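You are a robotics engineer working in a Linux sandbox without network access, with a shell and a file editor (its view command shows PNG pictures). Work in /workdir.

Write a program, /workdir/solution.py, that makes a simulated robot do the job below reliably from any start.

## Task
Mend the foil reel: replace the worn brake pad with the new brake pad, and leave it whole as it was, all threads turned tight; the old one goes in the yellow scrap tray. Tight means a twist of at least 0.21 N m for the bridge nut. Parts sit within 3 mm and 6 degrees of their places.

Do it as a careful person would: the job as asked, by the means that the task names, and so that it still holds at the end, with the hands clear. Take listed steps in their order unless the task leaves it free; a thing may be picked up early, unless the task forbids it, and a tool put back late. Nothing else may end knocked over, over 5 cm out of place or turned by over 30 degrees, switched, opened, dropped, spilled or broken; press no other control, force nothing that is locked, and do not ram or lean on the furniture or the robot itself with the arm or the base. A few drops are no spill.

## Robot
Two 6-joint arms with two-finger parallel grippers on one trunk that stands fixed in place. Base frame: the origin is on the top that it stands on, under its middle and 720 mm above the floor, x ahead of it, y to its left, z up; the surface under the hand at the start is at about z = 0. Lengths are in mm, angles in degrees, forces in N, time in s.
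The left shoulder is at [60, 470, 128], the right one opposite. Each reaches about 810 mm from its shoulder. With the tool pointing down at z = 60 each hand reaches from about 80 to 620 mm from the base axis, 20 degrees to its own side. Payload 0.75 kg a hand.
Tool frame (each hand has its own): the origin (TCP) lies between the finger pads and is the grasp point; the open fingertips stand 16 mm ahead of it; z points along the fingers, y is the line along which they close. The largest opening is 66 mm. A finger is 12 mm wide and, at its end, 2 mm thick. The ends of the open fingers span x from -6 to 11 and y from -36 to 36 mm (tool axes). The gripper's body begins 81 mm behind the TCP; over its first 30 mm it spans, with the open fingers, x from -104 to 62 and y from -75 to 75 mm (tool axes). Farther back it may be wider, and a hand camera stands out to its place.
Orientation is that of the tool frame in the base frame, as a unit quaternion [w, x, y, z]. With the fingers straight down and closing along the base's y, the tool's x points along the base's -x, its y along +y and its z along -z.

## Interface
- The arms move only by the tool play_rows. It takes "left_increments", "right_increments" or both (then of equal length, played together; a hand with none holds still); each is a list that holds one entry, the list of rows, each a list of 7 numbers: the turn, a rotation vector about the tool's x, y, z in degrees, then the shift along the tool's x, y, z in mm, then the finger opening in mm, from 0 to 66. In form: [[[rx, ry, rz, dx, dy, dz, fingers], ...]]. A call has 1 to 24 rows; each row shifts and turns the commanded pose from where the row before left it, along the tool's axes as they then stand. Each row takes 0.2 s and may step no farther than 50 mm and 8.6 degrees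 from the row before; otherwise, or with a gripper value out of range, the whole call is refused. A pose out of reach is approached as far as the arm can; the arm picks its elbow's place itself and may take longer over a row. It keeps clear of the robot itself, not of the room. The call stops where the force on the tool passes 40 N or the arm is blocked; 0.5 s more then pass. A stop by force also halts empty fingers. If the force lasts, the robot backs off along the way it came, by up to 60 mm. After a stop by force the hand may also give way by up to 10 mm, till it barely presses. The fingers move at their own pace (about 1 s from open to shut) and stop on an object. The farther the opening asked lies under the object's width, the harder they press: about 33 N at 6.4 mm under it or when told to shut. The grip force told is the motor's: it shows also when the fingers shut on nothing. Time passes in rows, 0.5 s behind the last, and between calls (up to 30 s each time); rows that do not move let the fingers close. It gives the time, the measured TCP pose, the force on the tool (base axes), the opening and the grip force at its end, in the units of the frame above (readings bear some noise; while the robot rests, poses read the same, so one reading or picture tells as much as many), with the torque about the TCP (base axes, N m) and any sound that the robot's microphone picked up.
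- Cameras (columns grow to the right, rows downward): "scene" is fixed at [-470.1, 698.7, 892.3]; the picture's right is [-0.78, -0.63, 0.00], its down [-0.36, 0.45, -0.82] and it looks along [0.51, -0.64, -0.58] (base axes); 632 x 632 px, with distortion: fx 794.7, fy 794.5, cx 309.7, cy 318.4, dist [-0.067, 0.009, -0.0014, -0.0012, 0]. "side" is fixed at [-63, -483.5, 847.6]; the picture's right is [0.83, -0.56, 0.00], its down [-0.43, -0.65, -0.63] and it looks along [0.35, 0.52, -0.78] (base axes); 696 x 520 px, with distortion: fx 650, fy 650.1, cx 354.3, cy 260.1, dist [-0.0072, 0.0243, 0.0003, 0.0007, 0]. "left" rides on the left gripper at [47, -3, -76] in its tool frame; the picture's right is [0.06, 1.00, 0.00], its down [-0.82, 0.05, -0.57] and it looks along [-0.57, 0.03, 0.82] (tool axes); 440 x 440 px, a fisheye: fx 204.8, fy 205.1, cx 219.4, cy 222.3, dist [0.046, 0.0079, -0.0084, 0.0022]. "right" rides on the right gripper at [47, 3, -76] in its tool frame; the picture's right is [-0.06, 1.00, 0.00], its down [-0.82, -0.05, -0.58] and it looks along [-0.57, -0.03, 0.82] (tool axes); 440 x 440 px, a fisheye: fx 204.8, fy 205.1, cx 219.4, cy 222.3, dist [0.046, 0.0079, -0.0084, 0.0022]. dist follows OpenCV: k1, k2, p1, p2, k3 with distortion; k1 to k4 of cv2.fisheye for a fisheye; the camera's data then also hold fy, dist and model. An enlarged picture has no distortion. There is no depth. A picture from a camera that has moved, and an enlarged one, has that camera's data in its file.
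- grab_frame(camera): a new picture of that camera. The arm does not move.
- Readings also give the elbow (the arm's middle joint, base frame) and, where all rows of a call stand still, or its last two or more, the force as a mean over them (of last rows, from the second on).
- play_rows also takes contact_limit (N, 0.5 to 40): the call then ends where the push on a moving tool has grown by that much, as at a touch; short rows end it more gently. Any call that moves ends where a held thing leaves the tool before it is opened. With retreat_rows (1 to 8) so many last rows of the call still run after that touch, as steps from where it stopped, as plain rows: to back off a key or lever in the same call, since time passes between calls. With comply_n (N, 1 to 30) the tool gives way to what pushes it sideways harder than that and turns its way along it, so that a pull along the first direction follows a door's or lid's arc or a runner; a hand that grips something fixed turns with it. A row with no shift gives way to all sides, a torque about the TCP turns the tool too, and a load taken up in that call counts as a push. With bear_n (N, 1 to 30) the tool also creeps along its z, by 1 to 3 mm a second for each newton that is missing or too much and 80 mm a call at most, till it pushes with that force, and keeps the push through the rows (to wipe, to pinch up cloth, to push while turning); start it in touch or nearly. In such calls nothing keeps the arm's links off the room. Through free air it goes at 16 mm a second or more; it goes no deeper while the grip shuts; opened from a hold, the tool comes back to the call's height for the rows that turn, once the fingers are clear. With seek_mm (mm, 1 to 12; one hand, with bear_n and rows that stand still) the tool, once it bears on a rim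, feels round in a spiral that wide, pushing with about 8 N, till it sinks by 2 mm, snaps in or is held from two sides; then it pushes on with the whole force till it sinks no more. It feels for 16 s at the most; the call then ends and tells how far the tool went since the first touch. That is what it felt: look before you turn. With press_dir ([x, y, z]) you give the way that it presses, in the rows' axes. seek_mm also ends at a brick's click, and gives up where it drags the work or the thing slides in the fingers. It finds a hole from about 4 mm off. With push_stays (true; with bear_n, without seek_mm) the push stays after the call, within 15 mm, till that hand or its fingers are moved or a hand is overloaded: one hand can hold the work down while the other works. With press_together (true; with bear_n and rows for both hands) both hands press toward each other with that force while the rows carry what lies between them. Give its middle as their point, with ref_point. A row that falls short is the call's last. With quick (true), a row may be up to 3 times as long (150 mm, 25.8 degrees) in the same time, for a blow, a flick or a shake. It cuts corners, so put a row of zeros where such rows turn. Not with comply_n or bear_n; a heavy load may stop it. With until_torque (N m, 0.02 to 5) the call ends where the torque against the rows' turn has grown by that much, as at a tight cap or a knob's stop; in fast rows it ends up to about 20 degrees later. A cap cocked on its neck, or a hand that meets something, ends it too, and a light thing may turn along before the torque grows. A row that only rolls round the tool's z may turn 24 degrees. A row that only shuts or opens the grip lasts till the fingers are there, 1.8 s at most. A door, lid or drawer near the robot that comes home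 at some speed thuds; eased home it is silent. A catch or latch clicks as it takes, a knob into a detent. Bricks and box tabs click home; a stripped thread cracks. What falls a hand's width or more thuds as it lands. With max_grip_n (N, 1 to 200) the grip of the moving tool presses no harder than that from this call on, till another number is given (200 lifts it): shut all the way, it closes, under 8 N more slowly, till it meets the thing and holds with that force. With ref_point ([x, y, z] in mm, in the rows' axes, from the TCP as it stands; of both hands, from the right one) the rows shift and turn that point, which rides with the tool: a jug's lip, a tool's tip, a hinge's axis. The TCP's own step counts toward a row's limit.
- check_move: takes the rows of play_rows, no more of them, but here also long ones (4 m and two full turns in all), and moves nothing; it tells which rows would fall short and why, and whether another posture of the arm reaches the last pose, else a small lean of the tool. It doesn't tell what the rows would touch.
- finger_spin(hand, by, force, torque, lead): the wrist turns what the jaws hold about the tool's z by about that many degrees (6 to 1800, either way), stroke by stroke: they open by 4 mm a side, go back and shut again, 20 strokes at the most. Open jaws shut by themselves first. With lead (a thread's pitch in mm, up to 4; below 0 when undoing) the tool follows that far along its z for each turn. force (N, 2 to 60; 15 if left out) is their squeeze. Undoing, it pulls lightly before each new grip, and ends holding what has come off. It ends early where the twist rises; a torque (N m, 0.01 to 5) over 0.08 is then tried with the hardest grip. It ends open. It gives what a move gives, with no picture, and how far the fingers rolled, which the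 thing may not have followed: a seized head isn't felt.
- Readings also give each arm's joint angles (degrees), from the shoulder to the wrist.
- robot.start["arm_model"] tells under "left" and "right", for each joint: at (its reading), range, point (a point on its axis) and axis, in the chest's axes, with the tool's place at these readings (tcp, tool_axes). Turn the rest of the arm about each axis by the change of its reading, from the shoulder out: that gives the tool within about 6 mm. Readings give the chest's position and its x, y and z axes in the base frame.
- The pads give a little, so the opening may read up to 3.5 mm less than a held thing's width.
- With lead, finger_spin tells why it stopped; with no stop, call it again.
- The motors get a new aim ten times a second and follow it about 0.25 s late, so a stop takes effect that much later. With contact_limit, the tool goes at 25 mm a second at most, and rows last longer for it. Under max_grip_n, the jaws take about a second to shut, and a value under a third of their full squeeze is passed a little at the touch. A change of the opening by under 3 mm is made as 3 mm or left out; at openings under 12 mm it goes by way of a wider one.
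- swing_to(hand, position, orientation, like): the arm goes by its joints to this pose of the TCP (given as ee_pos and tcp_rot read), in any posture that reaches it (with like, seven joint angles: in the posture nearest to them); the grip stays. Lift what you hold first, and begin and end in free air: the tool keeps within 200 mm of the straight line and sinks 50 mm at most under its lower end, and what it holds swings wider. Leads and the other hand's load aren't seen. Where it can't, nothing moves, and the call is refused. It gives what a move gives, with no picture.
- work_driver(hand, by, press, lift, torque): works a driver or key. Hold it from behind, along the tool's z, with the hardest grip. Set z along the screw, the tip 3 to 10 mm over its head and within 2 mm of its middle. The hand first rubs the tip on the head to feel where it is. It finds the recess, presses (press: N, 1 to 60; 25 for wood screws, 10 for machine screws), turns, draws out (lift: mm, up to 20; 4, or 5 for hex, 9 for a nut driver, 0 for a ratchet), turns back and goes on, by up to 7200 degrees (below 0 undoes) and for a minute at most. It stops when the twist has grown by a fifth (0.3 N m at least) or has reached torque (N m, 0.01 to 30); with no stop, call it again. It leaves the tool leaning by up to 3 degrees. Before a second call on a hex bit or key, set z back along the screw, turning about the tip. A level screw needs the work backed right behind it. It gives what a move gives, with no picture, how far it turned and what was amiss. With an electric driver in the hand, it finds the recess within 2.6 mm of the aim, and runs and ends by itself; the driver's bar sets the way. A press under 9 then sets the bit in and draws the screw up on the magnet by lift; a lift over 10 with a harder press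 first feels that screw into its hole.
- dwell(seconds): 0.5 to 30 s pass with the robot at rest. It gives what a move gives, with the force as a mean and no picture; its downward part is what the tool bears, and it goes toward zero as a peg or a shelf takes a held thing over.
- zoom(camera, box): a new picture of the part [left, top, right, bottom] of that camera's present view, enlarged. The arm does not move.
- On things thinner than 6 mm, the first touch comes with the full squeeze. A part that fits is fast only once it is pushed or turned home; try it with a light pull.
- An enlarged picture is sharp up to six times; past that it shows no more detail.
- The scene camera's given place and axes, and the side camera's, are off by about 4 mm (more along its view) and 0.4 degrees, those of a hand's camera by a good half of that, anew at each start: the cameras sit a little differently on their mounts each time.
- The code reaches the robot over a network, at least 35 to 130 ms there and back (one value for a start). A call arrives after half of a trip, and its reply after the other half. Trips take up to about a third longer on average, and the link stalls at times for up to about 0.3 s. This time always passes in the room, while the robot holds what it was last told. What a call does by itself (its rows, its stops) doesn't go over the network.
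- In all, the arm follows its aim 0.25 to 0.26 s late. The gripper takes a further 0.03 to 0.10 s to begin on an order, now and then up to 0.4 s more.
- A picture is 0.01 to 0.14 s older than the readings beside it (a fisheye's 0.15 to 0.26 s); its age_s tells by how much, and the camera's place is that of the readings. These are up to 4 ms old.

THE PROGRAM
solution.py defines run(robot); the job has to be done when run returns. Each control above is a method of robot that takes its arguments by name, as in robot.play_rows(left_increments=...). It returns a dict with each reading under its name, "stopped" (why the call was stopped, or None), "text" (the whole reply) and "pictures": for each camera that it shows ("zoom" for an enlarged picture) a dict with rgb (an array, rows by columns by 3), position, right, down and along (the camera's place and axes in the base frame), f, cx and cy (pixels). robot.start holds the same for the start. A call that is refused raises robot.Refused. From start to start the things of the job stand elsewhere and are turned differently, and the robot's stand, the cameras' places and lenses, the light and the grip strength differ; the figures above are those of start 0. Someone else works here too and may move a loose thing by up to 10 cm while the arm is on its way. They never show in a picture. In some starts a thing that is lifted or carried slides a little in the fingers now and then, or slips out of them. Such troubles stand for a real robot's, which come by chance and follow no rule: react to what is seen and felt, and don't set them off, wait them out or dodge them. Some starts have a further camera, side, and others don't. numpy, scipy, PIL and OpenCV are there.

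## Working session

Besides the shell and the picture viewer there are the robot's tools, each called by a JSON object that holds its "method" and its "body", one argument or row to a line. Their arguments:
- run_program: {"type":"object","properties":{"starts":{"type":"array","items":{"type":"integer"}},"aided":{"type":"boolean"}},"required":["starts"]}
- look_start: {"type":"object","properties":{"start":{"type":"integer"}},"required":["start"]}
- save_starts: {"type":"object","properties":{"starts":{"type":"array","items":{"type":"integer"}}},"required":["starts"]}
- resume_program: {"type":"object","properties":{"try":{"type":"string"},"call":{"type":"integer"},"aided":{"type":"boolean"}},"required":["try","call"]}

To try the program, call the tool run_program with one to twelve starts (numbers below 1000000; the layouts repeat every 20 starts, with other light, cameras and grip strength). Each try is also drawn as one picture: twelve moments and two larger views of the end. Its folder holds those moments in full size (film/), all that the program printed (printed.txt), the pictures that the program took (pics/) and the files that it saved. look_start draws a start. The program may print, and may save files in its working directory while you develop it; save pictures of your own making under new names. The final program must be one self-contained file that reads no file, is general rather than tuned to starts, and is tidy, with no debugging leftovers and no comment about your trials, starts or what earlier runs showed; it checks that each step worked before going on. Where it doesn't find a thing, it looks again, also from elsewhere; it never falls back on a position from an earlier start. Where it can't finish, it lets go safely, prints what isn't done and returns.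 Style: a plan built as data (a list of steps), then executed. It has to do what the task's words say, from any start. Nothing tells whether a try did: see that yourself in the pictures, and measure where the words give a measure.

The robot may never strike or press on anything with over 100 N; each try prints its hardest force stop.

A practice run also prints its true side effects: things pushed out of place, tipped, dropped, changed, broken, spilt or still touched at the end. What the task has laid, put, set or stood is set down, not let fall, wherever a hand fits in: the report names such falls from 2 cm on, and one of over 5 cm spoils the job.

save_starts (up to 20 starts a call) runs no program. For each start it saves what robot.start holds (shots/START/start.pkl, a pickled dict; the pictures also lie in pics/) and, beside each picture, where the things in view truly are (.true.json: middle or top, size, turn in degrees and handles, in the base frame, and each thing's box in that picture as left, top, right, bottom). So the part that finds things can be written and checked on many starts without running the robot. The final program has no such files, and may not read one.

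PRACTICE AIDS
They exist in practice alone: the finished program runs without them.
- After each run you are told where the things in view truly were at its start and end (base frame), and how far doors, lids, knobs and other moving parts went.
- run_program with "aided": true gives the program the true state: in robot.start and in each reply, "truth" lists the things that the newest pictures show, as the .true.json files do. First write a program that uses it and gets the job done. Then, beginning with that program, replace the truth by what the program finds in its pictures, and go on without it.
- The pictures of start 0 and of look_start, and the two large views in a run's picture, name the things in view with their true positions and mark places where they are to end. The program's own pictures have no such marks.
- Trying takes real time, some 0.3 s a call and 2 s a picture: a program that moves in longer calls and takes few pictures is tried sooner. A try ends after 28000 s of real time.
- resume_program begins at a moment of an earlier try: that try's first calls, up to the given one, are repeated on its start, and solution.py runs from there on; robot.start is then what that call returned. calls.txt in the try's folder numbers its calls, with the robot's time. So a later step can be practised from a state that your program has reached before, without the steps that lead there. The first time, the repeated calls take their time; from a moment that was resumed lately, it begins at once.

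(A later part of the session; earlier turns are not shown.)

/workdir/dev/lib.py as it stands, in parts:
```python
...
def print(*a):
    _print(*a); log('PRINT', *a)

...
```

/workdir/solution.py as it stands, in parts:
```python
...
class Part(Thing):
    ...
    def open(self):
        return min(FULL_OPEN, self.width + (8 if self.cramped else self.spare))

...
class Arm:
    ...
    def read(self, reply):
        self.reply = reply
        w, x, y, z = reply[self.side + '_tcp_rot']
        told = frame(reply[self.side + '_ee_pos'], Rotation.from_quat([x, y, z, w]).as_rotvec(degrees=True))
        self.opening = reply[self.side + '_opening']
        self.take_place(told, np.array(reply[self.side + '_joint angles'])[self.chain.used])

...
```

View /workdir/pics/m.png

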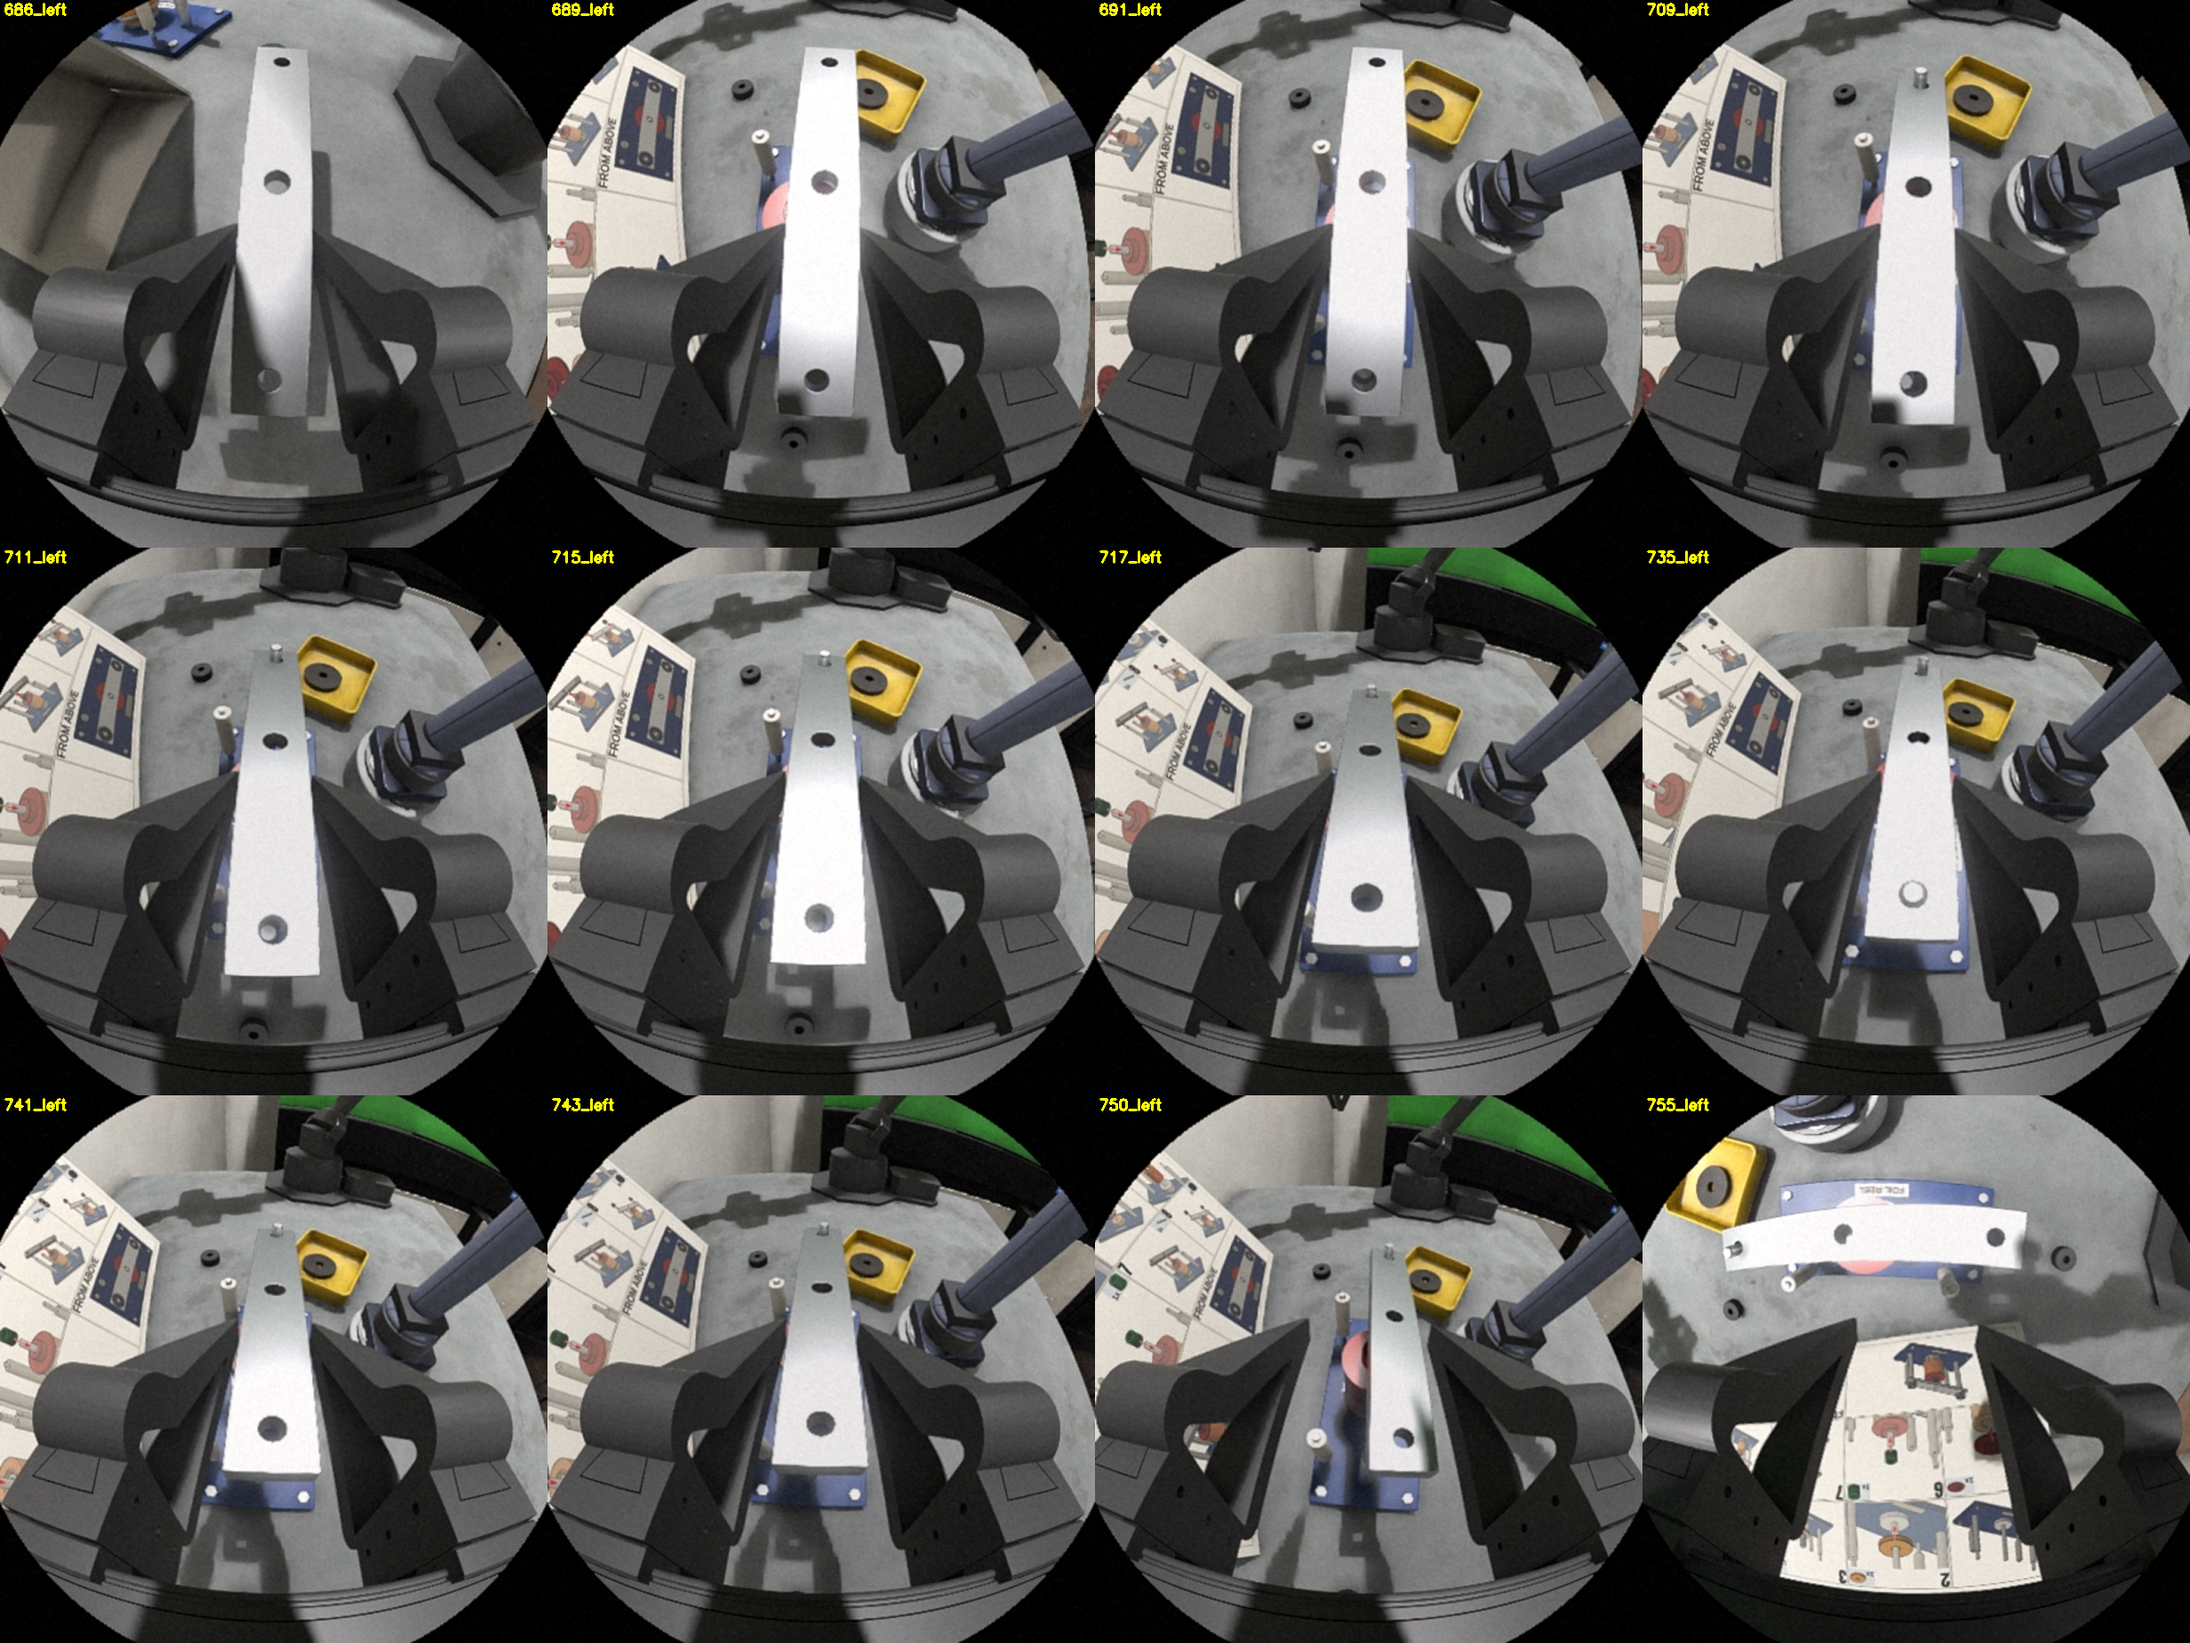

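```bash
cd /workdir; cmp solution.py runs/048_start435/solution.py && cmp solution.py runs/048_start424/solution.py && echo identical; grep -h "tight at" runs/048_*/printed.txt | awk '{print $7}' | sort -n | sed -n '1p;$p'; grep -c "left the tool" runs/048_*/printed.txt | grep -v ":0"
```

```text
identical
0.27
0.50
runs/048_start424/printed.txt:3
runs/048_start428/printed.txt:1
runs/048_start431/printed.txt:1
runs/048_start435/printed.txt:1
```

```bash
cd /workdir && cmp solution.py dev/final_048.py && echo identical && python3 -c "import ast;ast.parse(open('solution.py').read());print('parses')" && wc -l solution.py && grep -nE "open\(|pickle|truth|np\.load|imread|imwrite|\.save\(" solution.py | head
```

```text
identical
parses
1935 solution.py
670:    def open(self):
```

```bash
cd /workdir && ls -l --time-style=full-iso solution.py dev/final_048.py && md5sum solution.py dev/final_048.py && ls -d */ | head -20 && find . -path '*048*' -maxdepth 3 | head -40
```

```text
-rw-r--r-- 1 agent agent 92490 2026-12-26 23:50:10.664267013 +0000 dev/final_048.py
-rw-r--r-- 1 agent agent 92490 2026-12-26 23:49:53.368713321 +0000 solution.py
52428cfb3842bb9842b56e3c93c56f23  solution.py
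52428cfb3842bb9842b56e3c93c56f23  dev/final_048.py
dev/
pics/
runs/
shots/
start0/
./dev/src_048
./dev/src_048/e_plan.py
./dev/src_048/b_see.py
./dev/src_048/d_arm.py
./dev/src_048/f_job.py
./dev/src_048/a_geo.py
./dev/src_048/c_models.py
./dev/final_048.py
./runs/048_start426
./runs/048_start426/film
./runs/048_start426/calls.txt
./runs/048_start426/solution.py
./runs/048_start426/printed.txt
./runs/048_start426/pics
./runs/048_start426/film.png
./runs/048_start432
./runs/048_start432/film
./runs/048_start432/calls.txt
./runs/048_start432/solution.py
./runs/048_start432/printed.txt
./runs/048_start432/pics
./runs/048_start432/film.png
./runs/048_start431
./runs/048_start431/film
./runs/048_start431/calls.txt
./runs/048_start431/solution.py
./runs/048_start431/printed.txt
./runs/048_start431/pics
./runs/048_start431/film.png
./runs/048_start424
./runs/048_start424/film
./runs/048_start424/calls.txt
./runs/048_start424/solution.py
./runs/048_start424/printed.txt
./runs/048_start424/pics
./runs/048_start424/film.png
./runs/048_start427
./runs/048_start427/film
./runs/048_start427/calls.txt
./runs/048_start427/solution.py
```

```bash
cd /workdir && md5sum solution.py runs/048_start*/solution.py
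```

```text
52428cfb3842bb9842b56e3c93c56f23  solution.py
52428cfb3842bb9842b56e3c93c56f23  runs/048_start424/solution.py
52428cfb3842bb9842b56e3c93c56f23  runs/048_start425/solution.py
52428cfb3842bb9842b56e3c93c56f23  runs/048_start426/solution.py
52428cfb3842bb9842b56e3c93c56f23  runs/048_start427/solution.py
52428cfb3842bb9842b56e3c93c56f23  runs/048_start428/solution.py
52428cfb3842bb9842b56e3c93c56f23  runs/048_start429/solution.py
52428cfb3842bb9842b56e3c93c56f23  runs/048_start430/solution.py
52428cfb3842bb9842b56e3c93c56f23  runs/048_start431/solution.py
52428cfb3842bb9842b56e3c93c56f23  runs/048_start432/solution.py
52428cfb3842bb9842b56e3c93c56f23  runs/048_start433/solution.py
52428cfb3842bb9842b56e3c93c56f23  runs/048_start434/solution.py
52428cfb3842bb9842b56e3c93c56f23  runs/048_start435/solution.py
```

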